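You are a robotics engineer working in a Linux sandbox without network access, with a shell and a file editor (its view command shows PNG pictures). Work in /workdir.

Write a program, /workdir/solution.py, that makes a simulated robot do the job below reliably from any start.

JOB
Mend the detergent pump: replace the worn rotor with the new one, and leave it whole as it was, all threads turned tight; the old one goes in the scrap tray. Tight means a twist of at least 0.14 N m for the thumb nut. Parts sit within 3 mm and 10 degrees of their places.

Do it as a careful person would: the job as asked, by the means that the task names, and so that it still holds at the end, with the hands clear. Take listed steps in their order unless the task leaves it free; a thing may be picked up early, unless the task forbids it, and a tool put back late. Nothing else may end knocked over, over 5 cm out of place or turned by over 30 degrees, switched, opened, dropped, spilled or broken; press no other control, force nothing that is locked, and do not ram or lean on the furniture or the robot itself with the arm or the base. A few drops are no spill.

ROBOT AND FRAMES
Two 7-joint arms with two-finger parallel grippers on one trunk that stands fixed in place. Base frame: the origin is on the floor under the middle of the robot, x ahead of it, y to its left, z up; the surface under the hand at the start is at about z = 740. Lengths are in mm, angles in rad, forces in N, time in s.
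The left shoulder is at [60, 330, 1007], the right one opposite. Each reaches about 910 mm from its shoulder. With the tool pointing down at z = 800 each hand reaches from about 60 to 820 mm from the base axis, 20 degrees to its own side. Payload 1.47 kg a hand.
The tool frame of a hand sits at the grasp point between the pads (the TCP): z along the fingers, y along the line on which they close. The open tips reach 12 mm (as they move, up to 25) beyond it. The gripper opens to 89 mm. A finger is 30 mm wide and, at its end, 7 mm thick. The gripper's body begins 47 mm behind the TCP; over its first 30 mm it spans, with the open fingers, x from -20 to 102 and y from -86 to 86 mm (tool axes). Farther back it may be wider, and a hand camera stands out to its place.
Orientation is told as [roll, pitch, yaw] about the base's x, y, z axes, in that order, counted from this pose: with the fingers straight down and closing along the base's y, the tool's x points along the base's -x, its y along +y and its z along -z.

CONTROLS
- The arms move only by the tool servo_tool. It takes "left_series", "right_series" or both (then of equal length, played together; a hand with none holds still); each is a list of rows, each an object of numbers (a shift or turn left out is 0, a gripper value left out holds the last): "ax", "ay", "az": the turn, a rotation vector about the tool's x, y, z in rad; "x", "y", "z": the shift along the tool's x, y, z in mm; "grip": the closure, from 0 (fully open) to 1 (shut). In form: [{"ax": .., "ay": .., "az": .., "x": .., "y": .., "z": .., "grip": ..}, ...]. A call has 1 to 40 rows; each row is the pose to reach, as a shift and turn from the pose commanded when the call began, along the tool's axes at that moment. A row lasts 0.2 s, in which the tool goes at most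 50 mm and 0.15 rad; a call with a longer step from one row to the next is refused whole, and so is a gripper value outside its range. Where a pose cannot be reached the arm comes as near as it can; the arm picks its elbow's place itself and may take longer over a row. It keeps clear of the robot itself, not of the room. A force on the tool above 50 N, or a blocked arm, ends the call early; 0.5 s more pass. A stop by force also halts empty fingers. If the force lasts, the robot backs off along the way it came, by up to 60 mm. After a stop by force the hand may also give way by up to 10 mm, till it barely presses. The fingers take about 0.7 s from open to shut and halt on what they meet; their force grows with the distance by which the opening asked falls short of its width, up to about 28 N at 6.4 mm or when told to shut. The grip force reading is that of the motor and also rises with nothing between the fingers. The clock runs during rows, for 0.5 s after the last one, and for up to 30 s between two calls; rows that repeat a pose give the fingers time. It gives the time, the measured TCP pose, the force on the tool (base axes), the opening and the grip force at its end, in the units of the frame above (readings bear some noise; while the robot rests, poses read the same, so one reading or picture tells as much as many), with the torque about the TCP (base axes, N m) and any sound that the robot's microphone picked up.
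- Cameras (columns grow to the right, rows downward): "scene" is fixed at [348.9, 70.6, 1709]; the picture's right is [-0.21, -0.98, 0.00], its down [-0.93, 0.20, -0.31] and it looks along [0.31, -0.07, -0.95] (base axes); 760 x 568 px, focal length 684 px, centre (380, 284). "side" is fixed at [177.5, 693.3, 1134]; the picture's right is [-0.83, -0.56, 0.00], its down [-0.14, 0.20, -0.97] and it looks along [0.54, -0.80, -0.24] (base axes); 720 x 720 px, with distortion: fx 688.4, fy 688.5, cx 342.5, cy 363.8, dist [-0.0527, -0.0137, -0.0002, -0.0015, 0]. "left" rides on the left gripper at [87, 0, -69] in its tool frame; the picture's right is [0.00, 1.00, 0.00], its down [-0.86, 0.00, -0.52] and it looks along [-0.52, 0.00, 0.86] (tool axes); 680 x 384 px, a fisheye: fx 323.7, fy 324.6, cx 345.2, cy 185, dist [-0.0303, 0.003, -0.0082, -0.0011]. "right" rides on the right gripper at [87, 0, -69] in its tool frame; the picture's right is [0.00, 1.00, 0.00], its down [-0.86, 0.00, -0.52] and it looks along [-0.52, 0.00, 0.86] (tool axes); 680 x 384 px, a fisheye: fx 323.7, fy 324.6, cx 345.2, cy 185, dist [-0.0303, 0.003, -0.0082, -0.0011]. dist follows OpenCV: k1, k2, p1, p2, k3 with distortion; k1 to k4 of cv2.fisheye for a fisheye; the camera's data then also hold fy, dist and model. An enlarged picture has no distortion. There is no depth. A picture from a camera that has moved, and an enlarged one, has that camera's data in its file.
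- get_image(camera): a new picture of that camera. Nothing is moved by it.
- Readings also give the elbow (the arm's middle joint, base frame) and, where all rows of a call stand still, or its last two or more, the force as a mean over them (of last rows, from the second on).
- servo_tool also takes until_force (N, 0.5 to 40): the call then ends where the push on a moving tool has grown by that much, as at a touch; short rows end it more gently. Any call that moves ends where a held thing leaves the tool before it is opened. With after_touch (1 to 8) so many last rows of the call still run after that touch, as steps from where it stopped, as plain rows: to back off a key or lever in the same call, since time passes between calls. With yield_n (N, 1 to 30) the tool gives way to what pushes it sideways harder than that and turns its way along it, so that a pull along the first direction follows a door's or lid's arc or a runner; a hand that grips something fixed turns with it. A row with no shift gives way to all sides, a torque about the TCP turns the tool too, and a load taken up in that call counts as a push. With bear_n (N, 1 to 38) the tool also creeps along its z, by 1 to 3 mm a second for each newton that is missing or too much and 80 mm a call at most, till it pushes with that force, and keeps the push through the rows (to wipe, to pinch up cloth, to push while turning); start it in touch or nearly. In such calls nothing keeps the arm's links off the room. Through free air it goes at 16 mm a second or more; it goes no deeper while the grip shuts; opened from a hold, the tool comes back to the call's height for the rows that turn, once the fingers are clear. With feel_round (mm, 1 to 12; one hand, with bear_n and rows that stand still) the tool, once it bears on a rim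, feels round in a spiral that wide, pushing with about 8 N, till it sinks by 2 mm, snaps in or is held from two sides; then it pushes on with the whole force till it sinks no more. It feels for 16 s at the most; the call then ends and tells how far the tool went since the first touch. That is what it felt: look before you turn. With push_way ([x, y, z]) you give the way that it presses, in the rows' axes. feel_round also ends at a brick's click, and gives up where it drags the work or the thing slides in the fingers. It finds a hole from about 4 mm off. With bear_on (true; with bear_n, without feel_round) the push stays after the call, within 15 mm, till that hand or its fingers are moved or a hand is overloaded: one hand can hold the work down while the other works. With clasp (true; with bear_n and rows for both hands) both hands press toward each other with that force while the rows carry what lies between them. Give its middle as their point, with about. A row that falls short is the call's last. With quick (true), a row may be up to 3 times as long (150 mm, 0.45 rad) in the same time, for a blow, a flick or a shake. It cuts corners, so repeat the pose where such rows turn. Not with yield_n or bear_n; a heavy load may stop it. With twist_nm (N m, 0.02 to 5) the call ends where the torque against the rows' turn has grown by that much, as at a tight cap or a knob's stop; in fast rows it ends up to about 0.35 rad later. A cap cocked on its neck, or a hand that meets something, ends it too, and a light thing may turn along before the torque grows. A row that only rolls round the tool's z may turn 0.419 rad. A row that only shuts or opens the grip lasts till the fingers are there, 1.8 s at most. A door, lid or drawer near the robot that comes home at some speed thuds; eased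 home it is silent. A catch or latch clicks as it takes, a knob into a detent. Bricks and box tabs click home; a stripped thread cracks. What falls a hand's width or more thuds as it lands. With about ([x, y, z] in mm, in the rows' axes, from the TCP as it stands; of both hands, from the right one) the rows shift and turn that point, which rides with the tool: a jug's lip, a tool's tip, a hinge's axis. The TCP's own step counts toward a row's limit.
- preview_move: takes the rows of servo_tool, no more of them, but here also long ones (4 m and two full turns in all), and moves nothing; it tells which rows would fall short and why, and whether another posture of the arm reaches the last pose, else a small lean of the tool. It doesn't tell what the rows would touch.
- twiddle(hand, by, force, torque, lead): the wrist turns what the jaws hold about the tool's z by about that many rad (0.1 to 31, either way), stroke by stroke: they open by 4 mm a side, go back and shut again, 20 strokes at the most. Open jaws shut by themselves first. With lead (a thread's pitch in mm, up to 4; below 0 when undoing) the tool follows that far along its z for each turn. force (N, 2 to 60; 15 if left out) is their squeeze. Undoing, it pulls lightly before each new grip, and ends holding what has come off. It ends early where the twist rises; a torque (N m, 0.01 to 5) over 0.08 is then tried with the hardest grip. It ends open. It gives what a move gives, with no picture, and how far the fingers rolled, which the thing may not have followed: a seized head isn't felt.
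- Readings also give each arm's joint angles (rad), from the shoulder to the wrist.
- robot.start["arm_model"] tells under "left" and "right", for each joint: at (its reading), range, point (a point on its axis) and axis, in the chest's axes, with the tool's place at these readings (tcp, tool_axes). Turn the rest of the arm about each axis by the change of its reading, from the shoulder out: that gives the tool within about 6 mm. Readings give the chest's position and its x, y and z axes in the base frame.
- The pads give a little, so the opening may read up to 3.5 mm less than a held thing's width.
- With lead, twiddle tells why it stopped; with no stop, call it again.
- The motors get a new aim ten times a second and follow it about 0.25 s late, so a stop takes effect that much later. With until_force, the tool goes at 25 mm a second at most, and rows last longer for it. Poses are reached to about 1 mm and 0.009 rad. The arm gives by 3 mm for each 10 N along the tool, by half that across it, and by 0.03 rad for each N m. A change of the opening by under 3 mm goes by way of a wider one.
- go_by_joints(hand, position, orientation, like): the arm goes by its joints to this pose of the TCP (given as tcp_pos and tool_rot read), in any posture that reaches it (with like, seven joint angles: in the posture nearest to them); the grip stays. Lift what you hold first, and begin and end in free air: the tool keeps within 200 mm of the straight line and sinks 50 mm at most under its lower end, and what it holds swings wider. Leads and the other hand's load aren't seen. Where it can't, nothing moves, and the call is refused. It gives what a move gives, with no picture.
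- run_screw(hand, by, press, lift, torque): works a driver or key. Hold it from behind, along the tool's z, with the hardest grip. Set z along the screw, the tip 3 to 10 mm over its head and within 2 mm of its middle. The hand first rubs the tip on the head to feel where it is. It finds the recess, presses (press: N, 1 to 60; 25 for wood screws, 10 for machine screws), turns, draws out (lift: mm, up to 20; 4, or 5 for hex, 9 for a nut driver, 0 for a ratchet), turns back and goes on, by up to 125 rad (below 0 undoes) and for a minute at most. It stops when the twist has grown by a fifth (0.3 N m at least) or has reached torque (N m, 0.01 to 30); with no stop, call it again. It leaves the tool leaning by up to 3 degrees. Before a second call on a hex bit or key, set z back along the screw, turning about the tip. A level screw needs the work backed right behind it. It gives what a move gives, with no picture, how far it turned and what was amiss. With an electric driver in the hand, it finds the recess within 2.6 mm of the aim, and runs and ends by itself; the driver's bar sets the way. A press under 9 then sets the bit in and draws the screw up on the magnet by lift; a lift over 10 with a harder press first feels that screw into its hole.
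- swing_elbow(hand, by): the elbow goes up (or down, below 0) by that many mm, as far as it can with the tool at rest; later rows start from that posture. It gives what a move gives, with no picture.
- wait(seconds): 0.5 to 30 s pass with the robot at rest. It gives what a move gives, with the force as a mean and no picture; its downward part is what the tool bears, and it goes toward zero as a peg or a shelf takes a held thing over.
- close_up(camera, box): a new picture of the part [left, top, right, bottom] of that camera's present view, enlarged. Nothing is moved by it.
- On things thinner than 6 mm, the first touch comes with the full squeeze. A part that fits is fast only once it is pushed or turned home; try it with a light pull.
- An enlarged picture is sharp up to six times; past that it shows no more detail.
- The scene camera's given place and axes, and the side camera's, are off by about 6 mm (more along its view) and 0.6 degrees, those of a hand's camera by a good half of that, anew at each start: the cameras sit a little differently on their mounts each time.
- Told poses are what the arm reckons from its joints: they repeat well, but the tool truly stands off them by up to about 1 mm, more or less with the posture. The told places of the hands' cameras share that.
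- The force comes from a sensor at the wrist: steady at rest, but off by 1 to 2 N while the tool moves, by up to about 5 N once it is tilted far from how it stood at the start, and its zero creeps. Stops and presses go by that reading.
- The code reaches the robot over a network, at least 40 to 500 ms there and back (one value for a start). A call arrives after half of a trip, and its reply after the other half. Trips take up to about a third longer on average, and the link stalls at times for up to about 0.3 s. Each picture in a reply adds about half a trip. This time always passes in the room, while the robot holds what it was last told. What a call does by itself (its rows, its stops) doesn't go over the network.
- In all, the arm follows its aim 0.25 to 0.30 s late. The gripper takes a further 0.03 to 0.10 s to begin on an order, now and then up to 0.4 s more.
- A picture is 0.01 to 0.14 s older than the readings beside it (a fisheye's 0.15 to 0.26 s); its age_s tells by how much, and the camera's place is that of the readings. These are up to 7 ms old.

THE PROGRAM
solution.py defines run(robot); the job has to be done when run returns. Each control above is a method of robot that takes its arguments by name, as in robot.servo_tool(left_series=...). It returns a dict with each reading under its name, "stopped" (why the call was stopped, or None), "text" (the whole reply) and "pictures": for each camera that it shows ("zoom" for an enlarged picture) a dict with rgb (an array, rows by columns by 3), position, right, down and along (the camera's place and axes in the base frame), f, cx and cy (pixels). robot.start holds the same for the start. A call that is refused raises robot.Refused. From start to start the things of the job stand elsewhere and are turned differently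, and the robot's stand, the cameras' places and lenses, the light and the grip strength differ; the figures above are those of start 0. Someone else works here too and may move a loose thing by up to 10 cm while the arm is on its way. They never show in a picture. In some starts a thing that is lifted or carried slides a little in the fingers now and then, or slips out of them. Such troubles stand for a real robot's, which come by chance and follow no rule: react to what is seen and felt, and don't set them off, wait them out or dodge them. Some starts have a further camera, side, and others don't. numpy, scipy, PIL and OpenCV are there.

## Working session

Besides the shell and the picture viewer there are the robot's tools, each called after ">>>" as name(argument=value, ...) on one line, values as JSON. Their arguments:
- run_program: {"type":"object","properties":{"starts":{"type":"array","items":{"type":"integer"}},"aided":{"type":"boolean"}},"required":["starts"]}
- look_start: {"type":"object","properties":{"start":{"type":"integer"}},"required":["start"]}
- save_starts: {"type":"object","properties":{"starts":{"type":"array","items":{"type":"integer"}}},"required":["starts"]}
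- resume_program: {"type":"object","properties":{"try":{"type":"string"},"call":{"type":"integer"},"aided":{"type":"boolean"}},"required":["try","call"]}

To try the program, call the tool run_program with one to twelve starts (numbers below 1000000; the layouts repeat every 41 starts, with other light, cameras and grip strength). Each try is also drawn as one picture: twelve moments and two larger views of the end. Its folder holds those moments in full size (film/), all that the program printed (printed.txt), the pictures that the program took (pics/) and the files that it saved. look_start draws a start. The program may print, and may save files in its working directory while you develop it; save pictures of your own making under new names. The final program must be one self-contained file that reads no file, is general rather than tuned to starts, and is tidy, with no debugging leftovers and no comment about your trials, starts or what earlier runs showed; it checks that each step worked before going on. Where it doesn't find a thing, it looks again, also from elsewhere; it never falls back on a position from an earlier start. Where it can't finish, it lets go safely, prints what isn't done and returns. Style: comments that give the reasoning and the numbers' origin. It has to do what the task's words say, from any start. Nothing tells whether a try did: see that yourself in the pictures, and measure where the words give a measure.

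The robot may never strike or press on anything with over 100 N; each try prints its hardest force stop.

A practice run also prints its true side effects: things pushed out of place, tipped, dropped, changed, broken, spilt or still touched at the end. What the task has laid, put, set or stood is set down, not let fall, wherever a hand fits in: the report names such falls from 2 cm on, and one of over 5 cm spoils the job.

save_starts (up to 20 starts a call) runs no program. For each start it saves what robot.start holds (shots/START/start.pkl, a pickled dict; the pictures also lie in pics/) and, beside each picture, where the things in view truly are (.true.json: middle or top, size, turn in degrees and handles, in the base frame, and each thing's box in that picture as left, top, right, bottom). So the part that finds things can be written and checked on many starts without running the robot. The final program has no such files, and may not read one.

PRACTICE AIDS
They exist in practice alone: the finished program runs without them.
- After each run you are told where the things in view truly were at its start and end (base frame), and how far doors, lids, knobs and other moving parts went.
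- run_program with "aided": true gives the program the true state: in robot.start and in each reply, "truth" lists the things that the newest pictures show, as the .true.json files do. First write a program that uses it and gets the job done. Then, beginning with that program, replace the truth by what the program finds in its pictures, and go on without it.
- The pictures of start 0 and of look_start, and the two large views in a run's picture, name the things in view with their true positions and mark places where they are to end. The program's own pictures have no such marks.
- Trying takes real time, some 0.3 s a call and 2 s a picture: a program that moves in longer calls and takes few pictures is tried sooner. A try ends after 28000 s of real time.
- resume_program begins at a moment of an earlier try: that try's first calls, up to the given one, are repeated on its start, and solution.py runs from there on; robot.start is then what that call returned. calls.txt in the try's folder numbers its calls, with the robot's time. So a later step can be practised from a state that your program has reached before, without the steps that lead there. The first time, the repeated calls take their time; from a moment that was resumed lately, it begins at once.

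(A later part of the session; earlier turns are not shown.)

```bash
cd /workdir && cat src/30_fit.py src/35_colour.py src/50_parts.py
```

```text
# ---------------------------------------------------------------- fitting shapes to pictures

def outline(shape, eye, hiders, spacing):
    """The edges of a shape seen from eye, all in the shape's own frame.

    Gives points on the edges, points a little farther along them (the solid lies to the left),
    their tints, and whether either sign counts. hiders are (solid, pose) pairs in the way.
    """
    found = []
    for solid in shape:
        if solid.tint is None:
            continue
        rays = solid.corners - eye
        ahead = unit(rays.mean(0))
        side = unit(np.cross(ahead, [0.3, 0.9, 0.1]))
        flat = rays @ np.array([side, np.cross(ahead, side)]).T / (rays @ ahead)[:, None]
        rim = solid.corners[ConvexHull(flat).vertices]
        rim = np.vstack([rim, rim[:1]])
        run = np.r_[0, np.cumsum(np.linalg.norm(np.diff(rim, axis=0), axis=1))]
        marks = np.arange(0.3, run[-1] - 0.3, np.clip(spacing, spacing * run[-1] / 200, run[-1] / 12))
        here, onward = (np.stack([np.interp(marks + on, run, rim[:, i]) for i in range(3)], 1) for on in (0, 0.2))
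        keep = np.ones(len(here), bool)
        for other in shape:
            alike = other.tint is solid.tint
            if other is solid or (other.window and not alike):
                continue
            entry = other.entry(eye, here - eye)
            # Against its own colour an edge doesn't show, be the other solid before or behind it.
            keep &= np.isfinite(entry) == other.window if alike else entry > 0.999
        for other, where in hiders:
            back = inverse(where)
            keep &= np.isinf(other.entry(carry(back, eye), (here - eye) @ back[:3, :3].T))
        count = keep.sum()
        found.append((here[keep], onward[keep], np.tile(solid.tint, (count, 1)), np.full(count, solid.either)))
    return [np.concatenate(column) for column in zip(*found)]


class Edges:
    """A shape's expected edges in one view."""

    def __init__(self, view, shape, where, spacing=1.0):
        back = inverse(where)
        hiders = [(solid, back @ place) for solid, place in view.hiders]
        self.view = view
        points, onward, tints, either = outline(shape, carry(back, view.camera[:3, 3]), hiders, spacing)
        pixels = view.pixels(carry(where, points))
        inside = ((pixels > 3) & (pixels < np.array(view.log.shape[1::-1]) - 3)).all(1)
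        along = unit(view.pixels(carry(where, onward)) - pixels)[inside]
        self.points, self.pixels, self.tints, self.either = (a[inside] for a in (points, pixels, tints, either))
        self.outward = np.stack([along[:, 1], -along[:, 0]], 1)
        self.scale = view.scale(where[:3, 3])

    def contrast(self, pixels, half):
        """How much more of its tint lies just inside each point than just outside; 1 is a full edge."""
        step = (half * self.outward).reshape(len(pixels), *[1] * (pixels.ndim - 2), 2)
        change = sample(self.view.log, pixels - step) - sample(self.view.log, pixels + step)
        contrast = np.nan_to_num(np.einsum("n...c,nc->n...", change, self.tints))
        contrast[self.either] = abs(contrast[self.either])
        return contrast

    def match(self, reach):
        """Seeks each point's edge within reach (mm) along its normal; keeps the clear ones."""
        steps = np.arange(-np.ceil(reach * self.scale) - 2, np.ceil(reach * self.scale) + 2.1, 0.5)
        line = self.pixels[:, None] + steps[:, None] * self.outward[:, None]
        contrast = self.contrast(line, 1.5)
        peak = np.zeros_like(contrast, bool)
        peak[:, 1:-1] = (contrast[:, 1:-1] >= contrast[:, :-2]) & (contrast[:, 1:-1] > contrast[:, 2:])
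        nearness = np.exp(-(steps / steps[-1]) ** 2)
        best = np.argmax(np.where(peak, np.minimum(contrast, 1 + 0.2 * contrast) * nearness, 0), 1)
        rows = np.arange(len(best))
        self.clear = peak[rows, best] & (contrast[rows, best] > 0.25)
        best = np.clip(best, 1, len(steps) - 2)
        before, top, after = (contrast[rows, best + i] for i in (-1, 0, 1))
        offset = steps[best] + 0.25 * (after - before) / np.maximum(2 * top - before - after, 1e-6)
        self.found = self.pixels + offset[:, None] * self.outward
        self.weight = np.sqrt(np.clip(top, 0, 1)) * self.clear

    def misfit(self, where):
        """How far (mm) outside the shape's edges the found ones lie."""
        pixels = self.view.pixels(carry(where, self.points))
        return np.where(self.clear, ((self.found - pixels) * self.outward).sum(1) / self.scale, 0)


def search(view, shape, poses, span, step):
    """Slides each of the poses over a level square of that half-width; the best pose and its score."""
    marks = np.arange(-span, span + step / 2, step)
    shifts = np.stack(np.meshgrid(marks, marks, [0]), -1).reshape(-1, 3)
    best, best_score = poses[0], 0.0
    for where in poses:
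        edges = Edges(view, shape, where, spacing=2.0)
        if len(edges.points) < 10:
            continue
        pixels = view.pixels(carry(where, edges.points)[:, None] + shifts)
        scores = np.clip(edges.contrast(pixels, max(1.5, 0.7 * step * edges.scale)), -0.5, 1).mean(0)
        if scores.max() > best_score:
            best, best_score = pose(shifts[scores.argmax()]) @ where, scores.max()
    return best, best_score


def fit(view, shape, guess, spread, reach=1.5, pivot=None):
    """Fits a shape to the edges in a view; its pose, and the share of its outline that met an edge.

    spread tells how far it may be from the guess: three shifts and three turns, in the axes of
    pivot (a pose), or else in its own.
    """
    pivot = guess if pivot is None else pivot
    from_pivot = inverse(pivot) @ guess
    # A seventh unknown swells the outline evenly: blur does that, and it must not pass for nearness.
    spread = np.r_[spread, 0.1]

    def placed(unknowns):
        return pivot @ nudge(unknowns * spread) @ from_pivot

    def misfit(unknowns):
        return edges.misfit(placed(unknowns)) - unknowns[6] * spread[6]

    def residuals(unknowns):
        # Cauchy's loss, so that a point that took a shadow or a glint for its edge pulls little.
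        off = misfit(unknowns) * edges.weight
        return np.r_[np.sign(off) * width * np.sqrt(np.log1p((off / width) ** 2)) / 0.25, unknowns]

    unknowns = np.zeros(7)
    for share in (1, 0.6, 0.35, 0.25):
        edges = Edges(view, shape, placed(unknowns))
        if len(edges.points) < 10:
            return guess, 0.0
        edges.match(max(reach * share, 0.4))
        width = max(0.4 * reach * share, 0.12, 0.5 / edges.scale)
        unknowns = least_squares(residuals, unknowns + 1e-3, method="lm", max_nfev=100).x
    met = edges.clear & (abs(misfit(unknowns)) < max(0.3, 1 / edges.scale))
    return placed(unknowns), float(met.mean())


# ---------------------------------------------------------------- colour maps

MAP = np.stack(np.meshgrid(np.arange(200, 1100, 2.0), np.arange(-700, 700, 2.0), [0], indexing="ij"), -1)[:, :, 0]


class Colours:
    """A view laid flat on a level plane (2 mm cells), its colours told against the table's."""

    def __init__(self, view, level):
        log = sample(view.log, view.pixels(MAP + [0, 0, level]))
        # Most of what lies 350 to 850 mm ahead of the robot is bare table.
        ahead = log[75:325, 100:600].reshape(-1, 3)
        log = np.nan_to_num(log - np.nanmedian(ahead, axis=0), nan=9.0)
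        red, green, blue = np.moveaxis(log, -1, 0)
        light, warmth, leaf = log.mean(-1), red - blue, green - 0.6 * red - 0.4 * blue
        ruby = red - 0.6 * green - 0.4 * blue
        # Each limit is about half of what the thing shows; the floor's tiles stay under 0.55 red.
        self.masks = {
            "red": ruby > 0.6,
            "green": leaf > 0.22,
            "blue": (warmth < -0.18) & (leaf < 0.2) & (light < -0.15),
            "brown": (warmth > 0.3) & (green - blue > 0.17),
            "black": (light < -0.65) & (abs(warmth) < 0.25) & (leaf < 0.15),
            "bare": (abs(light) < 0.5) & (abs(warmth) < 0.15) & (abs(leaf) < 0.1),
        }

    def blobs(self, colour, least, most=np.inf, bridge=2):
        """The patches of a colour with an area (mm2) between these limits, each as its points."""
        mask = ndimage.binary_opening(self.masks[colour])
        labels, count = ndimage.label(ndimage.binary_dilation(mask, iterations=bridge))
        areas = 4 * np.bincount(labels[mask], minlength=count + 1)
        return [MAP[mask & (labels == i)] for i in np.flatnonzero((areas > least) & (areas < most))]


def turned(place, period, step, rests=(np.eye(4),)):
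    """Poses at one place, in steps of yaw over a shape's period."""
    return [pose(place, yaw) @ rest for rest in rests for yaw in np.arange(0, max(period, step), step)]


# ---------------------------------------------------------------- the loose things

class Part:
    """A loose thing: how it looks, how it is gripped and where it is."""

    def __init__(self, name, shape, bulk, colour, area, width=0.0, tips=0.0, round_=False):
        self.name, self.shape = name, shape
        self.shape_anywhere = shape                    # how it looks when it may not be over the table
        self.bulk = bulk                               # the room that it takes; it is gripped by the last solid
        self.colour, self.area = colour, area          # of its patch in a colour map, least and most
        self.width, self.tips = width, tips            # across the grip; the fingertips' height over its foot
        self.round = round_                            # the others look the same only half a turn on
        self.corners = np.vstack([solid.corners for solid in bulk])
        self.radius, self.height = np.linalg.norm(self.corners[:, :2], axis=1).max(), self.corners[:, 2].max()
        self.spine = np.linspace([0, 0, bulk[-1].corners[:, 2].min()], [0, 0, self.height], 11)
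        self.where = None                              # its last known pose
        self.seen = False                              # whether it is still believed to be there
        self.seat = None                               # its place on the pump, while it is fitted

    def middle(self, where=None):
        return carry(self.where if where is None else where, [0, 0, self.height / 2])

    def at(self, where, seat=None):
        self.where, self.seen, self.seat = where, True, seat


def make_rotor(name, tint, colour):
    # The tips stay just over the cross arm, so they also stay out of the housing.
    bulk = [slab(23.5, 7, 12.5), Solid(drum(8, 12.5, 25))]
    return Part(name, rotor_shape(tint), bulk, colour, (120, 1800), width=16, tips=13.5)


def make_nut():
    # The tips end 2.5 mm over the foot, so the pads cover all of the knurled rim.
    bulk = [Solid(drum(6, 0, 6)), Solid(drum(10.6, 6, 16))]
    return Part("thumb nut", NUT, bulk, "black", (150, 1500), width=21.2, tips=2.5, round_=True)


def make_cover():
    cover = Part("cover", cover_shape(False), [slab(60, 36, 4), Solid(drum(15, 4, 22))], None, None, width=30, tips=7)
    # Over the blue pump the plate is lighter than what lies round it, over the table darker.
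    cover.shape_anywhere = cover_shape(True)
    return cover
```

```bash
cd /workdir && cat src/40_hand.py
```

```text
# ---------------------------------------------------------------- the hands

DOWN = np.diag([-1.0, 1.0, -1.0, 1.0])      # the tool's axes with the fingers straight down
FULLY_OPEN = 88.8
PITCHES = (-0.3, 1.13)                       # beyond these the camera, or the wrist, meets the table
WRIST_STOP = 2.8                             # the last joint ends at 3.05 rad either way


class Mishap(Exception):
    """A step went wrong in a way that a fresh look and another try may mend."""


class Stuck(Exception):
    """The job can't be finished."""


class Hand:
    """One arm with its gripper and camera.

    A stance is the tool's place, its yaw counted from the line from the shoulder, and its lean.
    The wrist can't turn through that line, so a way between two stances never winds it up.
    """

    def __init__(self, robot, side):
        self.robot, self.side, self.sign = robot, side, 1 if side == "left" else -1
        self.shoulder = np.array(robot.start["chest position"]) + [60, 330 * self.sign, 0]
        self.read(robot.start)
        self.aim = self.tool                 # the commanded pose, from which rows count
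        self.lens = robot.start["pictures"][side]
        self.mount = inverse(self.tool) @ told_camera(self.lens)
        self.calibrated = self.parked = False
        self.load = self.held = None         # the part in the fingers, and its pose in the tool's frame

    def read(self, reply):
        self.tool = pose(reply[self.side + "_tcp_pos"])
        self.tool[:3, :3] = Rotation.from_euler("xyz", reply[self.side + "_tool_rot"]).as_matrix()
        self.tool = self.tool @ DOWN
        self.opening = reply[self.side + "_gripper_width"]
        self.force, self.moment = (np.array(reply[self.side + key]) for key in ("_force", "_moment"))
        joints = reply[self.side + "_joint angles"]
        self.upper_arm, self.wrist = joints[2], joints[6]

    def heading(self, point):
        return np.arctan2(point[1] - self.shoulder[1], point[0] - self.shoulder[0])

    def stance(self, tool):
        axis = np.cross([0, 0, -1.0], tool[:3, 2])
        lean = (unit(axis) * np.arctan2(np.linalg.norm(axis), -tool[2, 2]))[:2]
        yaw = yaw_of(inverse(pose(lean=lean)) @ tool @ DOWN)
        return np.r_[tool[:3, 3], (yaw - self.heading(tool[:3, 3])) % (2 * PI), lean]

    def tool_at(self, stance):
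        return pose(stance[:3], self.heading(stance) + stance[3], stance[4:]) @ DOWN

    def reaches(self, tool):
        """Whether the arm gets there with a little to spare, by the lengths in its model.

        The wrist's middle lies 247 mm behind the TCP and 76 mm to the side, and at most 649 mm from
        the shoulder.
        """
        back = tool[:3, 3] - 247 * tool[:3, 2] - self.shoulder
        along = back @ tool[:3, 2]
        stretch = np.hypot(along, np.linalg.norm(back - along * tool[:3, 2]) - 76)
        return 170 < stretch < 638 and abs(self.stance(tool)[3] - PI) < 2.55

    def send(self, rows, **options):
        """One call of servo_tool; tells why it stopped early, if it did."""
        rows = [{key: float(value) for key, value in row.items()} for row in rows]
        reply = self.robot.servo_tool(**{self.side + "_series": rows}, **options)
        self.read(reply)
        self.parked = False
        last = [rows[-1].get(key, 0) for key in ("x", "y", "z", "ax", "ay", "az")]
        self.aim = self.aim @ nudge(last)
        off = inverse(self.aim) @ self.tool
        off = np.r_[off[:3, 3], Rotation.from_matrix(off[:3, :3]).as_rotvec()]
        stopped = reply["stopped"]
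        if not stopped and "bear_n" not in options and (np.linalg.norm(off[:3]) > 6 or np.linalg.norm(off[3:]) > 0.1):
            stopped = "the arm fell short"
        # After a stop the commanded pose is about the measured one. Else the reading, which scatters
        # by half a millimetre, only trims what is believed.
        self.aim = self.tool if stopped or "bear_n" in options else self.aim @ nudge(0.3 * off)
        if self.load and self.opening < self.load.width - 6:
            lost, self.load = self.load, None
            lost.where, lost.seen = self.tool @ self.held, False
            raise Mishap(f"the {lost.name} slipped out of the fingers")
        return stopped

    def through(self, tools, opening=None, **options):
        """Takes the tool through these poses, a row for each, up to the first stop."""
        while tools:
            rows = []
            for tool in tools[:40]:
                step = inverse(self.aim) @ tool
                turn = Rotation.from_matrix(step[:3, :3]).as_rotvec()
                if np.linalg.norm(turn) > 2.9:
                    break
                rows.append(dict(zip(("x", "y", "z", "ax", "ay", "az"), np.r_[step[:3, 3], turn])))
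                if opening is not None:
                    rows[-1]["grip"] = 1 - opening / FULLY_OPEN
            tools = tools[len(rows):]
            stopped = self.send(rows, **options)
            if stopped:
                return stopped
        return None

    def follow(self, stances, opening=None):
        """Goes along a line of stances, easing in and out, and comes to rest for a sharp picture."""
        tools = [self.tool_at(stance) for stance in stances]
        pace = 24 if self.load else 40
        efforts = [0.0]
        for before, after in zip(tools, tools[1:]):
            step = inverse(before) @ after
            turn = Rotation.from_matrix(step[:3, :3]).magnitude()
            efforts.append(efforts[-1] + max(np.linalg.norm(step[:3, 3]) / pace, turn / 0.13, 1e-6))
        speeds = np.ones(int(efforts[-1]) + 3)
        speeds[[0, -1]] = 0.4
        marks = np.cumsum(speeds) / speeds.sum() * efforts[-1]
        rows = np.stack([np.interp(marks, efforts, column) for column in np.transpose(stances)], 1)
        stopped = self.through([self.tool_at(row) for row in [*rows, rows[-1]]], opening)
        if stopped:
            raise Mishap(f"the {self.side} arm was stopped: {stopped}")

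    def turn(self, spare=-PI):
        """The present stance's yaw; with spare, kept that far from the shoulder's line."""
        # The wrist itself tells on which side of that line the tool is wound.
        rough = PI + self.sign * self.wrist
        return np.clip(rough + wrap(self.stance(self.aim)[3] - rough), spare, 2 * PI - spare)

    def line(self, tool, count=30):
        """Stances on the straight way to that pose."""
        start = self.stance(self.aim)
        start[3] = self.turn()
        return np.linspace(start, self.stance(tool), count)

    def move(self, tool, opening=None):
        self.follow(self.line(tool), opening)

    def rise(self, by, opening=None):
        self.follow(self.line(self.aim, 2)[0] + np.outer([0, 1], [0, 0, by, 0, 0, 0]), opening)

    def feel(self, shift, force, step=1.0):
        """Shifts (base axes) in short rows till the push grows by force; whether it touched.

        The arm stops 0.25 s late, so each millimetre of a row adds about 4 N to the touch.
        """
        count = int(np.ceil(np.linalg.norm(shift) / step))
        tools = [pose(np.array(shift) * (i + 1) / count) @ self.aim for i in range(count)]
        return bool(self.through(tools, until_force=force))

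    def roll(self, by, first=(), last=(), **options):
        """Turns about the tool's z at the fastest pace allowed; above 0 is clockwise from above."""
        count = int(abs(by) / 0.415) + 1
        rows = [{"az": by * (i + 1) / count} for i in range(count)]
        return self.send([*first, *rows, *[{"az": by, **row} for row in last]], **options)

    def unwind(self):
        """Has the elbow up and the upper arm untwisted, with the tool where it is; for a parked arm.

        Left to itself the arm drifts into postures in which its first joint runs out on a long reach.
        """
        place, yaw = self.aim[:3, 3].tolist(), float(yaw_of(self.aim @ DOWN))
        try:
            self.read(self.robot.go_by_joints(hand=self.side, position=place, orientation=[0, 0, yaw],
                                              like=[-0.5, -0.6, 0, 2.5, 0, 1.2, self.wrist]))
            self.aim = self.tool
        except self.robot.Refused:
            print(f"the {self.side} arm keeps its posture")

    def grip(self, opening):
        self.send([{"grip": 1 - opening / FULLY_OPEN}])

    def look(self, point=None, half=None, past_load=False):
        """A view from the hand's camera: the whole, or enlarged round a point."""
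        camera = self.tool @ self.mount
        if point is None:
            picture = self.robot.get_image(camera=self.side)["pictures"][self.side]
        else:
            picture = enlarge(self.robot, self.side, self.lens, camera, point, half)
        hiders = [(solid, self.tool) for solid in fingers(self.opening) + PALM[:1]]
        if past_load and self.load:
            hiders += [(solid, self.tool @ self.held) for solid in self.load.bulk]
        return View(picture, camera, hiders)

    def calibrate(self, sights, size, level):
        """Finds the camera's true mount from one upright thing, seen at several yaws.

        sights are (view, fitted pose) pairs of a thing of about that size which stands on that level.
        The told mount is off by some 3.5 mm and 0.006 rad, which makes the thing seem to circle as
        the wrist turns. Gives the thing's true pose.
        """
        marks = np.array([[40, 0, 60], [-40, 0, 60], [0, 25, 60], [0, -25, 60]]) * size / 60
        first = sights[0][1]
        spread = np.array([30, 30, 0.1, 4, 4, 4, 0.006, 0.006, 0.006])

        def unpack(unknowns):
            values = unknowns * spread
            return pose([*(first[:2, 3] + values[:2]), level], yaw_of(first) + values[2]), nudge(values[3:])

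        def residuals(unknowns):
            where, error = unpack(unknowns)
            off = [(project(view.lens, view.camera @ error, carry(where, marks)) - view.pixels(carry(seen, marks)))
                   / view.scale(where[:3, 3]) for view, seen in sights]
            return np.r_[np.ravel(off) / 0.3, unknowns]

        result = least_squares(residuals, np.zeros(9), loss="soft_l1")
        if 0.3 * np.median(abs(result.fun[:-9])) > 0.5:
            raise Mishap(f"the views of the {self.side} camera don't agree")
        where, error = unpack(result.x)
        self.mount, self.calibrated = self.mount @ error, True
        return where


class Overhead:
    """The fixed scene camera."""

    def __init__(self, robot):
        self.robot, self.lens = robot, robot.start["pictures"]["scene"]
        self.camera = told_camera(self.lens)

    def look(self, point=None, half=None):
        if point is None:
            return View(self.robot.get_image(camera="scene")["pictures"]["scene"], self.camera)
        return View(enlarge(self.robot, "scene", self.lens, self.camera, point, half), self.camera)
```

```bash
cd /workdir && cat src/60_bench.py
```

```text
# ---------------------------------------------------------------- finding and moving things

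class Bench:
    """What stands on the table, and how to find it, take it and put it down."""

    def __init__(self, robot):
        self.hands = [Hand(robot, "left"), Hand(robot, "right")]
        self.worker, self.helper = self.hands
        self.overhead = Overhead(robot)
        self.level = 740.0                   # the table, as the task gives it, till it is measured
        self.pump = self.leaflet = self.bare = None
        self.nuts = [make_nut(), make_nut()]
        self.cover = make_cover()
        self.worn, self.new = make_rotor("worn rotor", OCHRE, "brown"), make_rotor("new rotor", GREEN, "green")
        self.tray = Part("scrap tray", TRAY, TRAY_BULK, "red", (4000, 20000))
        self.parts = [*self.nuts, self.cover, self.worn, self.new, self.tray]

    # ------------------------------------------------------------ keeping clear

    def obstacles(self, skip=()):
        """The solids that stand on the table, each with its pose."""
        skip = [*skip, *(hand.load for hand in self.hands)]
        things = [(PUMP_BULK, self.pump), (LEAFLET_BULK, self.leaflet)]
        things += [(part.bulk, part.where) for part in self.parts if part.seen and part not in skip]
        return [(solid, where) for bulk, where in things if where is not None for solid in bulk]

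    def ground(self, points, obstacles, margin=0.0):
        """The height of the table, or of what stands on it, at each point's place."""
        sky = self.level + 400
        starts = np.concatenate([points[..., :2], np.full_like(points[..., :1], sky)], -1)
        top = np.full(points.shape[:-1], self.level)
        for solid, where in obstacles:
            back = inverse(where)
            top = np.maximum(top, sky - solid.entry(carry(back, starts), -back[:3, 2], margin))
        return top

    def overlap(self, hand, tools, opening, margin, floor=0.0, obstacles=None):
        """For each pose, how much higher the hand and its load must be to clear everything."""
        points = hand_points(round(opening))
        if hand.load:
            points = np.vstack([points, carry(hand.held, hand.load.corners), carry(hand.held, lattice(hand.load.bulk[:1], 14))])
        points = np.array([carry(tool, points) for tool in tools])
        ground = self.ground(points, self.obstacles() if obstacles is None else obstacles, margin)
        return (np.maximum(ground, self.level + floor) - points[..., 2]).max(1)

    def travel(self, hand, tool, opening=None):
        """Goes to a pose in free air, over whatever is in the way.

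        A load is carried low, so that it falls only a little if it slips: 36 mm clears all the loose
        things, also one that somebody has just moved.
        """
        line = hand.line(tool, int(gap(tool[:3, 3], hand.aim[:3, 3]) / 10) + 16)
        tools = [hand.tool_at(stance) for stance in line]
        heights = line[:, 2] + self.overlap(hand, tools, max(hand.opening, opening or 0), 12, floor=36)
        kept = [0, -1] if hand.load else slice(None)
        heights[kept] = np.maximum(heights[kept], line[kept, 2])
        run = np.linspace(0, gap(line[0], line[-1]) + 50 * np.linalg.norm(line[-1, 3:] - line[0, 3:]), len(line))
        way = line.copy()
        way[:, 2] = (heights - 1.2 * abs(run[:, None] - run)).max(1)
        hand.follow(np.vstack([line[:1], way, line[-1:]]), opening)

    def park(self, hand):
        """Draws an arm back beside its shoulder, out of the other's way and of the scene camera's."""
        if not hand.parked:
            self.travel(hand, self.upright(hand, np.r_[hand.shoulder[:2] + [260, 150 * hand.sign], 990]))
            hand.unwind()
            hand.parked = True

    def use(self, hand):
        self.park(self.other(hand))
        if abs(hand.upper_arm) > 1.1 and not hand.load:
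            self.park(hand)
        return hand

    def other(self, hand):
        return self.hands[hand is self.hands[0]]

    def upright(self, hand, place, yaw=None):
        """The tool straight down at a place; without a yaw, with the wrist about as it is."""
        return pose(place, hand.heading(place) + hand.turn(0.8) if yaw is None else yaw) @ DOWN

    def aimed(self, hand, point, distance, turn):
        """The tool pointing at a place from that distance, with room to roll the wrist all round.

        It leans outward no more than its reach, or the leaflet behind the place, makes it.
        """
        x, y = unit(point[:2] - hand.shoulder[:2])
        for lean in np.arange(0, 0.95, 0.1):
            tool = hand.tool_at(np.r_[point, turn, lean * y, -lean * x]) @ pose([0, 0, -distance])
            rolled = [tool @ pose(yaw=yaw) for yaw in np.arange(12) * PI / 6]
            if hand.reaches(tool) and self.overlap(hand, rolled, 70, 10).max() <= 0:
                return tool
        raise Mishap(f"the {hand.side} camera can't get near enough")

    # ------------------------------------------------------------ finding

    def lookouts(self, near=None):
        """Cameras, one after another, each brought to where it has a view of the table."""
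        def from_above(hand, place, turn):
            self.use(hand)
            # The hand stops short of what it can't reach, and well before the leaflet.
            way = place[:2] - hand.shoulder[:2]
            place = hand.shoulder[:2] + unit(way) * np.clip(np.linalg.norm(way) - 40, 300, 620)
            self.travel(hand, hand.tool_at(np.r_[place, self.level + 190, turn, 0, 0]), FULLY_OPEN)
            return hand

        if near is not None and self.worker.calibrated and not self.worker.parked:
            yield from_above(self.worker, near, self.worker.turn(0.8))
        for hand in self.hands:
            self.park(hand)
        yield self.overhead
        for hand in (self.worker, self.helper):
            for y in (300, 100):
                for turn in (1.2, 2 * PI - 1.2):
                    yield from_above(hand, np.array([520, y * hand.sign]), turn)

    def on_leaflet(self, view, point):
        if self.leaflet is None:
            return False
        eye, point = carry(inverse(self.leaflet), [view.camera[:3, 3], point])
        return LEAFLET_BULK[0].entry(eye, point - eye) < 1

    def find_pump(self):
        """Finds the pump roughly, and the leaflet, whose pictures of pumps and parts must be ignored."""
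        for camera in self.lookouts():
            view = camera.look()
            patches = Colours(view, self.level + 50).blobs("blue", 900, bridge=4)
            tried = [search(view, PUMP, turned(patch.mean(0) + [0, 0, self.level], PI, 0.1), 24, 2)
                     for patch in sorted(patches, key=lambda patch: patch[:, 0].mean())[:5]]
            pump, score = max(tried, key=lambda found: found[1], default=(None, 0))
            # The real pump scores about 0.9, a printed one under 0.5.
            if score > 0.65:
                break
        else:
            raise Stuck("the pump was not found")
        self.pump = pump
        colours = Colours(view, self.level)
        self.bare = 2 * ndimage.distance_transform_edt(ndimage.binary_closing(colours.masks["bare"]))
        prints = [patch for patch in colours.blobs("blue", 900, bridge=4) if gap(patch.mean(0), pump[:3, 3]) > 100]
        if prints:
            prints = np.vstack(prints)
            lowest = prints[prints[:, 0] < prints[:, 0].min() + 150]
            edge = [lowest[:, 0].min() - 20, lowest[:, 1].mean() + 40, self.level]
            self.leaflet = search(view, LEAFLET, [pose(edge, yaw) for yaw in np.arange(-0.6, 0.61, 0.03)], 170, 5)[0]
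        self.hands.sort(key=lambda hand: gap(hand.shoulder, pump[:3, 3]))
        self.worker, self.helper = self.hands
        return camera

    def circle(self, hand, shape, where, size, height):
        """Looks at an upright thing from four sides, by turning the wrist over it."""
        turns = np.linspace(0.9, 2 * PI - 0.9, 4)[::1 if hand.turn() < PI else -1]
        self.travel(hand, self.aimed(hand, where[:3, 3], height, turns[0]), 70)
        sights = []
        for turn in turns:
            if sights:
                hand.roll(hand.stance(hand.aim)[3] - turn, last=[{}] * 2)
            view = hand.look(carry(where, [0, 0, size]), 1.2 * size + 12)
            guess = search(view, shape, [where @ pose(yaw=yaw) for yaw in (-0.1, -0.05, 0, 0.05, 0.1)], 14, 1)[0]
            seen, quality = fit(view, shape, guess, [4, 4, 4, 0.006, 0.006, 0.05])
            if quality < 0.6:
                raise Mishap(f"the {hand.side} camera lost sight of its mark")
            sights.append((view, seen))
        return sights

    def measure_pump(self):
        """Measures the pump, the table's height and the working hand's camera, each against the others."""
        camera = self.find_pump()
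        hand, rough = self.use(self.worker), self.pump
        # The scene camera may be 25 mm out, so first a look from well above.
        self.travel(hand, self.upright(hand, carry(rough, [0, 0, 180])), 70)
        view = hand.look(carry(rough, [0, 0, 60]), 110)
        guess, score = search(view, PUMP, [rough @ pose(yaw=yaw) for yaw in (-0.1, 0, 0.1)], 36, 1.5)
        if score < 0.5:
            raise Mishap("the pump is not where it was seen")
        self.pump = guess
        sights = self.circle(hand, PUMP, guess, 60, 130)
        # Seen only from above, a camera that sits high can't be told from a pump that stands low;
        # a touch on the knob tells.
        place = np.mean([seen[:3, 3] for _, seen in sights], 0)
        hand.move(self.upright(hand, [*place[:2], self.level + KNOB_TOP + finger_reach(0) + 12]), 0)
        if not hand.feel([0, 0, -24], 3):
            raise Mishap("the cover's knob was not felt")
        self.level = hand.tool[2, 3] - finger_reach(0) - KNOB_TOP
        hand.rise(20)
        self.pump = hand.calibrate(sights, 60, self.level)
        if camera is self.overhead:
            shift = pose(self.pump[:3, 3] - rough[:3, 3])
            self.overhead.camera = shift @ self.overhead.camera
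            self.leaflet = None if self.leaflet is None else shift @ self.leaflet

    def recognise(self, camera, part, place):
        """Looks closely at a place; the part's pose, if that is what lies there."""
        view = camera.look(place + [0, 0, part.height / 2], part.radius + 25)
        step = max(1.0, part.radius / 25)
        poses = turned(place, 0 if part.round else PI, 2.5 * step / part.radius)
        guess = search(view, part.shape, poses, 16, step)[0]
        where, quality = fit(view, part.shape, guess, [2, 2, 1, 0.005, 0.005, 0 if part.round else 0.1], 2 * step)
        where[2, 3] = place[2]
        return where if quality > 0.6 else None

    def suspects(self, view, part):
        """Places in a wide view where the part may lie, the likeliest first."""
        last = self.pump if part.where is None else part.where
        if part.colour:
            places = [patch.mean(0) for patch in Colours(view, self.level + 12).blobs(part.colour, *part.area)]
        else:
            # The cover has too little colour to make a patch, so its outline is tried all around.
            tiles = [last[:3, 3] + [x, y, 0] for x in (-80, 0, 80) for y in (-80, 0, 80)]
            tried = [search(view, part.shape, turned([*tile[:2], self.level], PI, 0.1), 40, 4) for tile in tiles]
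            places = [where[:3, 3] for where, score in sorted(tried, key=lambda found: -found[1])[:2] if score > 0.3]
        twins = [other.middle() for other in self.parts if other.name == part.name and other is not part and other.seen]
        places = [np.r_[place[:2], self.level] for place in places]
        places = [place for place in places if not self.on_leaflet(view, place + [0, 0, 12])
                  and all(gap(place, twin) > 18 for twin in twins)]
        return sorted(places, key=lambda place: gap(place, last[:3, 3]))[:6]

    def hunt(self, part):
        """Finds a part that is not where it was, or was never seen."""
        for camera in self.lookouts(None if part.where is None else part.where[:3, 3]):
            for place in self.suspects(camera.look(), part):
                where = self.recognise(camera, part, place)
                if where is not None:
                    return part.at(where)
        raise Mishap(f"the {part.name} was not found")

    def spot(self, hand, part, span):
        """Measures a part afresh from near by; it must lie as it did, within span of where it was."""
        view = hand.look(part.middle(), part.radius + span + 6, past_load=True)
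        middle = pose(part.middle())
        play = 0 if part.round and tilt_of(part.where) < 0.2 else min(span / 40, 8 / part.radius)
        poses = [middle @ pose(yaw=yaw) @ inverse(middle) @ part.where for yaw in set(np.linspace(-play, play, 7))]
        shape = part.shape if middle[2, 3] < self.level + 15 else part.shape_anywhere
        guess = search(view, shape, poses, span, 1)[0]
        where, quality = fit(view, shape, guess, [1.5, 1.5, 0, 0, 0, play / 4], pivot=pose(part.middle(guess)))
        if quality < 0.55:
            part.seen, part.seat = False, None
            raise Mishap(f"the {part.name} is not where it was")
        part.where = where

    # ------------------------------------------------------------ taking and putting down

    def grips(self, hand, part, straight):
        """The grips that the arm reaches, the best first: each a cost and the tool's pose.

        Every part is gripped on something round, with the fingers closing level and across its axis.
        If it stands, any yaw does that, but along the part is best: then its arms or its plate show
        well in the hand's camera. If it lies, the best grip leaves the least to do to stand it up.
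        """
        waist, top = carry(part.where, part.spine[5]), part.where[:3, 2]
        stands = abs(top[2]) > 0.98
        along = yaw_of(self.pump if part.round else part.where) if stands else np.arctan2(top[1], top[0])
        behind = finger_reach(part.width) - (part.spine[5, 2] - part.tips)
        found = []
        for offset in np.arange(0, 2 * PI, PI / 12 if stands else PI):
            for pitch in [0] if straight else np.arange(-0.3, 0.65, 0.1):
                for aside in [0] if straight else [0, 6, 10]:
                    tool = pose(waist, along + offset) @ DOWN @ pitched(pitch) @ pose([aside, 0, -behind])
                    if hand.reaches(tool):
                        slant = slant_of(inverse(tool) @ part.where)
                        cost = 10 * abs(slant) + 20 * (slant < -0.5) + 2 * abs(wrap(offset, PI)) + 0.03 * aside
                        found.append((cost + 0.03 * abs(hand.stance(tool)[3] - hand.turn()), tool))
        return sorted(found, key=lambda grip: grip[0])

    def plan_grip(self, hand, part, straight):
        """The best grip that meets nothing else, as its cost, the tool's pose and the opening, or None.

        A straight grip is the full one, from right above an upright part. Any other only has to hold
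        till the part is set down again.
        """
        grips = [] if straight and tilt_of(part.where) > 0.2 else self.grips(hand, part, straight)
        if part.seat is not None:
            # On the pump there is room by design, for fingers that open 8 mm to each side.
            return (*grips[0], part.width + 16) if grips else None
        others, own = self.obstacles([part]), [(solid, part.where) for solid in part.bulk[:-1]]
        tips = np.vstack([solid.corners for solid in fingers(part.width)])
        for room, margin, share in ((24, 6, 0.6), (14, 3, 0.6), (8, 1, 0.6), (8, 1, 0.25)):
            for cost, tool in grips:
                lift = max(self.overlap(hand, [tool], part.width + room, margin, 1, others)[0],
                           self.overlap(hand, [tool], part.width + 1, 0.5, 1, own)[0], 0)
                held = inverse(above(tool, lift)) @ part.where
                spine = carry(held, part.spine)
                covered = ((abs(spine[:, 0]) < 14.5) & (spine[:, 2] < finger_reach(part.width) - 2)).mean()
                # When it is set down, the part must touch the table about as soon as the fingers do.
                release = DOWN @ pitched(np.clip(slant_of(held), *PITCHES))
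                drop = carry(release @ held, part.corners)[:, 2].min() - carry(release, tips)[:, 2].min()
                if lift < 0.5 if straight else covered > share and drop < 1:
                    return cost + 6 - margin, above(tool, lift), part.width + room
        return None

    def take(self, part, hand):
        """Has the part in that hand, in a straight grip.

        If it lies tipped over, hemmed in or too far off, either hand first moves it to a free spot,
        and stands it up as far as it can in one go.
        """
        for _ in range(5):
            if not part.seen:
                self.hunt(part)
            if self.plan_grip(hand, part, True):
                return self.pick(self.use(hand), part, True)
            plans = {mover: self.plan_grip(mover, part, False) for mover in self.hands}
            movers = [mover for mover in self.hands if plans[mover]]
            if not movers:
                part.seen = False
                raise Mishap(f"neither hand can grip the {part.name} where it lies")
            mover = min(movers, key=lambda mover: plans[mover][0] - mover.calibrated)
            self.pick(self.use(mover), part, False)
            self.set_down(mover, [mover, hand])
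        raise Mishap(f"the {part.name} doesn't stay upright")

    def pick(self, hand, part, straight):
        if not hand.calibrated:
            part.where = hand.calibrate(self.circle(hand, part.shape, part.where, part.radius, 110),
                                        part.radius, part.where[2, 3])
        for looks in range(4):
            plan = self.plan_grip(hand, part, straight)
            if plan is None:
                raise Mishap(f"the {part.name} is out of the {hand.side} hand's reach")
            (_, tool, opening), middle = plan, part.middle()
            # From the grip up to where the tips are 6 mm over the part.
            clear = carry(part.where, part.corners)[:, 2].max() - carry(tool, hand_points(round(opening)))[:, 2].min() + 6
            off = inverse(above(tool, clear + 25)) @ hand.aim
            if looks and np.linalg.norm(off[:3, 3]) < 12 and Rotation.from_matrix(off[:3, :3]).magnitude() < 0.3:
                break
            self.travel(hand, above(tool, clear + 25), opening)
            if part is not self.cover or part.seat is None:
                self.spot(hand, part, 12)
        hand.move(above(tool, clear), opening)
        if hand.feel([0, 0, -clear], 5, step=2.5):
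            part.seen = part.seat is not None
            raise Mishap(f"the fingers met something on their way to the {part.name}")
        if part.seat is None:
            # It may have been moved since the last look.
            self.spot(hand, part, 5)
            if gap(part.middle(), middle) > 3:
                raise Mishap(f"the {part.name} has shifted")
        self.close_on(hand, part)

    def close_on(self, hand, part):
        hand.grip(0)
        if abs(hand.opening - part.width) > 2.5:
            part.seen = part.seat is not None
            raise Mishap(f"the fingers missed the {part.name}")
        hand.load, hand.held = part, inverse(hand.tool) @ part.where
        hand.held[1, 3] = 0                          # the fingers centre it between them
        if part.round:
            hand.held[:3, :3] = (pitched(-slant_of(hand.held)) @ DOWN)[:3, :3]

    def check_hold(self, hand):
        """Measures how the load sits in the fingers, as it may have slid; whether it was made out."""
        part, where = hand.load, hand.tool @ hand.held
        view = hand.look(part.middle(where), part.radius + 10)
        pads = hand.tool @ pose([0, 0, finger_reach(part.width) - 7])
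        twist = 0 if part.round else 1
        found, quality = fit(view, part.shape_anywhere, where, [0.7, 0.3, 0.3, 0.004, 0.008, 0.02 * twist], 1.0, pads)
        if quality < 0.75 or gap(found[:3, 3], where[:3, 3]) > 1.2:
            slides = [pads @ nudge([0, 0, z, 0, pitch, yaw]) @ inverse(pads) @ where
                      for z in (-4, 0, 4) for pitch in np.linspace(-0.2, 0.2, 5) for yaw in {-0.08 * twist, 0, 0.08 * twist}]
            guess = search(view, part.shape_anywhere, slides, 7, 0.7)[0]
            slid, better = fit(view, part.shape_anywhere, guess, [3, 0.5, 3, 0.02, 0.1, 0.08 * twist], 1.5, pads)
            if better > quality + 0.04:
                found, quality = slid, better
        if quality > 0.5:
            hand.held = inverse(hand.tool) @ found
        return quality > 0.5

    def holding_at(self, hand, where):
        """The tool's pose that has the load there, or half a turn on, whichever is the shorter way."""
        tools = [where @ pose(yaw=yaw) @ inverse(hand.held) for yaw in (0, PI)]
        return min(tools, key=lambda tool: abs(hand.stance(tool)[3] - hand.turn()) + 10 * (not hand.reaches(tool)))

    def standing(self, hand, place, turn, pitch):
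        """The tool's pose that has the load's middle over a place, and its lowest point at that height."""
        tool = hand.tool_at(np.r_[place, turn, 0, 0]) @ pitched(pitch)
        where = tool @ hand.held
        lowest = carry(where, hand.load.corners)[:, 2].min()
        return pose([*(place - hand.load.middle(where))[:2], place[2] - lowest]) @ tool

    def free_spots(self, part, hands):
        """Places on bare table for the part, with room for fingers, that these hands reach with ease."""
        near = part.where[:3, 3] if gap(part.where[:3, 3], self.pump[:3, 3]) < 60 else self.pump[:3, 3]
        room = max(part.radius + 25, 55)
        places = MAP[::8, ::8][self.bare[::8, ::8] > room] + [0, 0, self.level]
        places = [place for place in places if all(300 < gap(place, hand.shoulder) < 640 for hand in hands)]
        around = lathe([(radius, 0) for radius in np.linspace(0, room, 7)])
        # Spots toward the robot come first: they keep the hand away from the leaflet.
        for place in sorted(places, key=lambda place: gap(place, near) + 0.5 * (place[0] - near[0])):
            if self.ground(place + around, self.obstacles(), 6).max() <= self.level:
                yield place

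    def set_down(self, hand, hands):
        """Stands the load on a free spot that these hands reach, as nearly upright as the tool can pitch."""
        def over(place):
            slant = slant_of(hand.held)
            # The tool pitches far only with the camera outward. Else it is turned well aside from that,
            # so that a part which had to be taken from the wrong end lies better next time.
            turn = PI if slant > 0.2 else PI + np.copysign(1.1, hand.turn() - PI)
            return self.standing(hand, place, turn, np.clip(slant, *PITCHES) * (slant > -0.5))

        for place in self.free_spots(hand.load, hands):
            if hand.reaches(over(place)) and self.overlap(hand, [above(over(place), 8)], hand.opening + 12, 8)[0] <= 0:
                self.travel(hand, above(over(place), 20))
                self.check_hold(hand)
                return self.lower(hand, over(place))
        raise Stuck(f"there is no room on the table for the {hand.load.name}")

    def lower(self, hand, tool):
        """Lowers the load to where it should touch, and on till it does; then lets go."""
        hand.move(above(tool, 6))
        if not hand.feel([0, 0, -14], 3):
            raise Mishap(f"nothing bore the {hand.load.name}")
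        self.let_go(hand)

    def let_go(self, hand, seat=None):
        part, hand.load = hand.load, None
        where = hand.tool @ hand.held
        part.at(pose([*where[:2, 3], self.level], yaw_of(where)) if seat is None else seat, seat)
        part.seen = tilt_of(where) < 0.7             # from there it rights itself
        hand.grip(part.width + 12)
        hand.move(hand.aim @ pose([0, 0, -(part.height - part.tips + 15)]))
```

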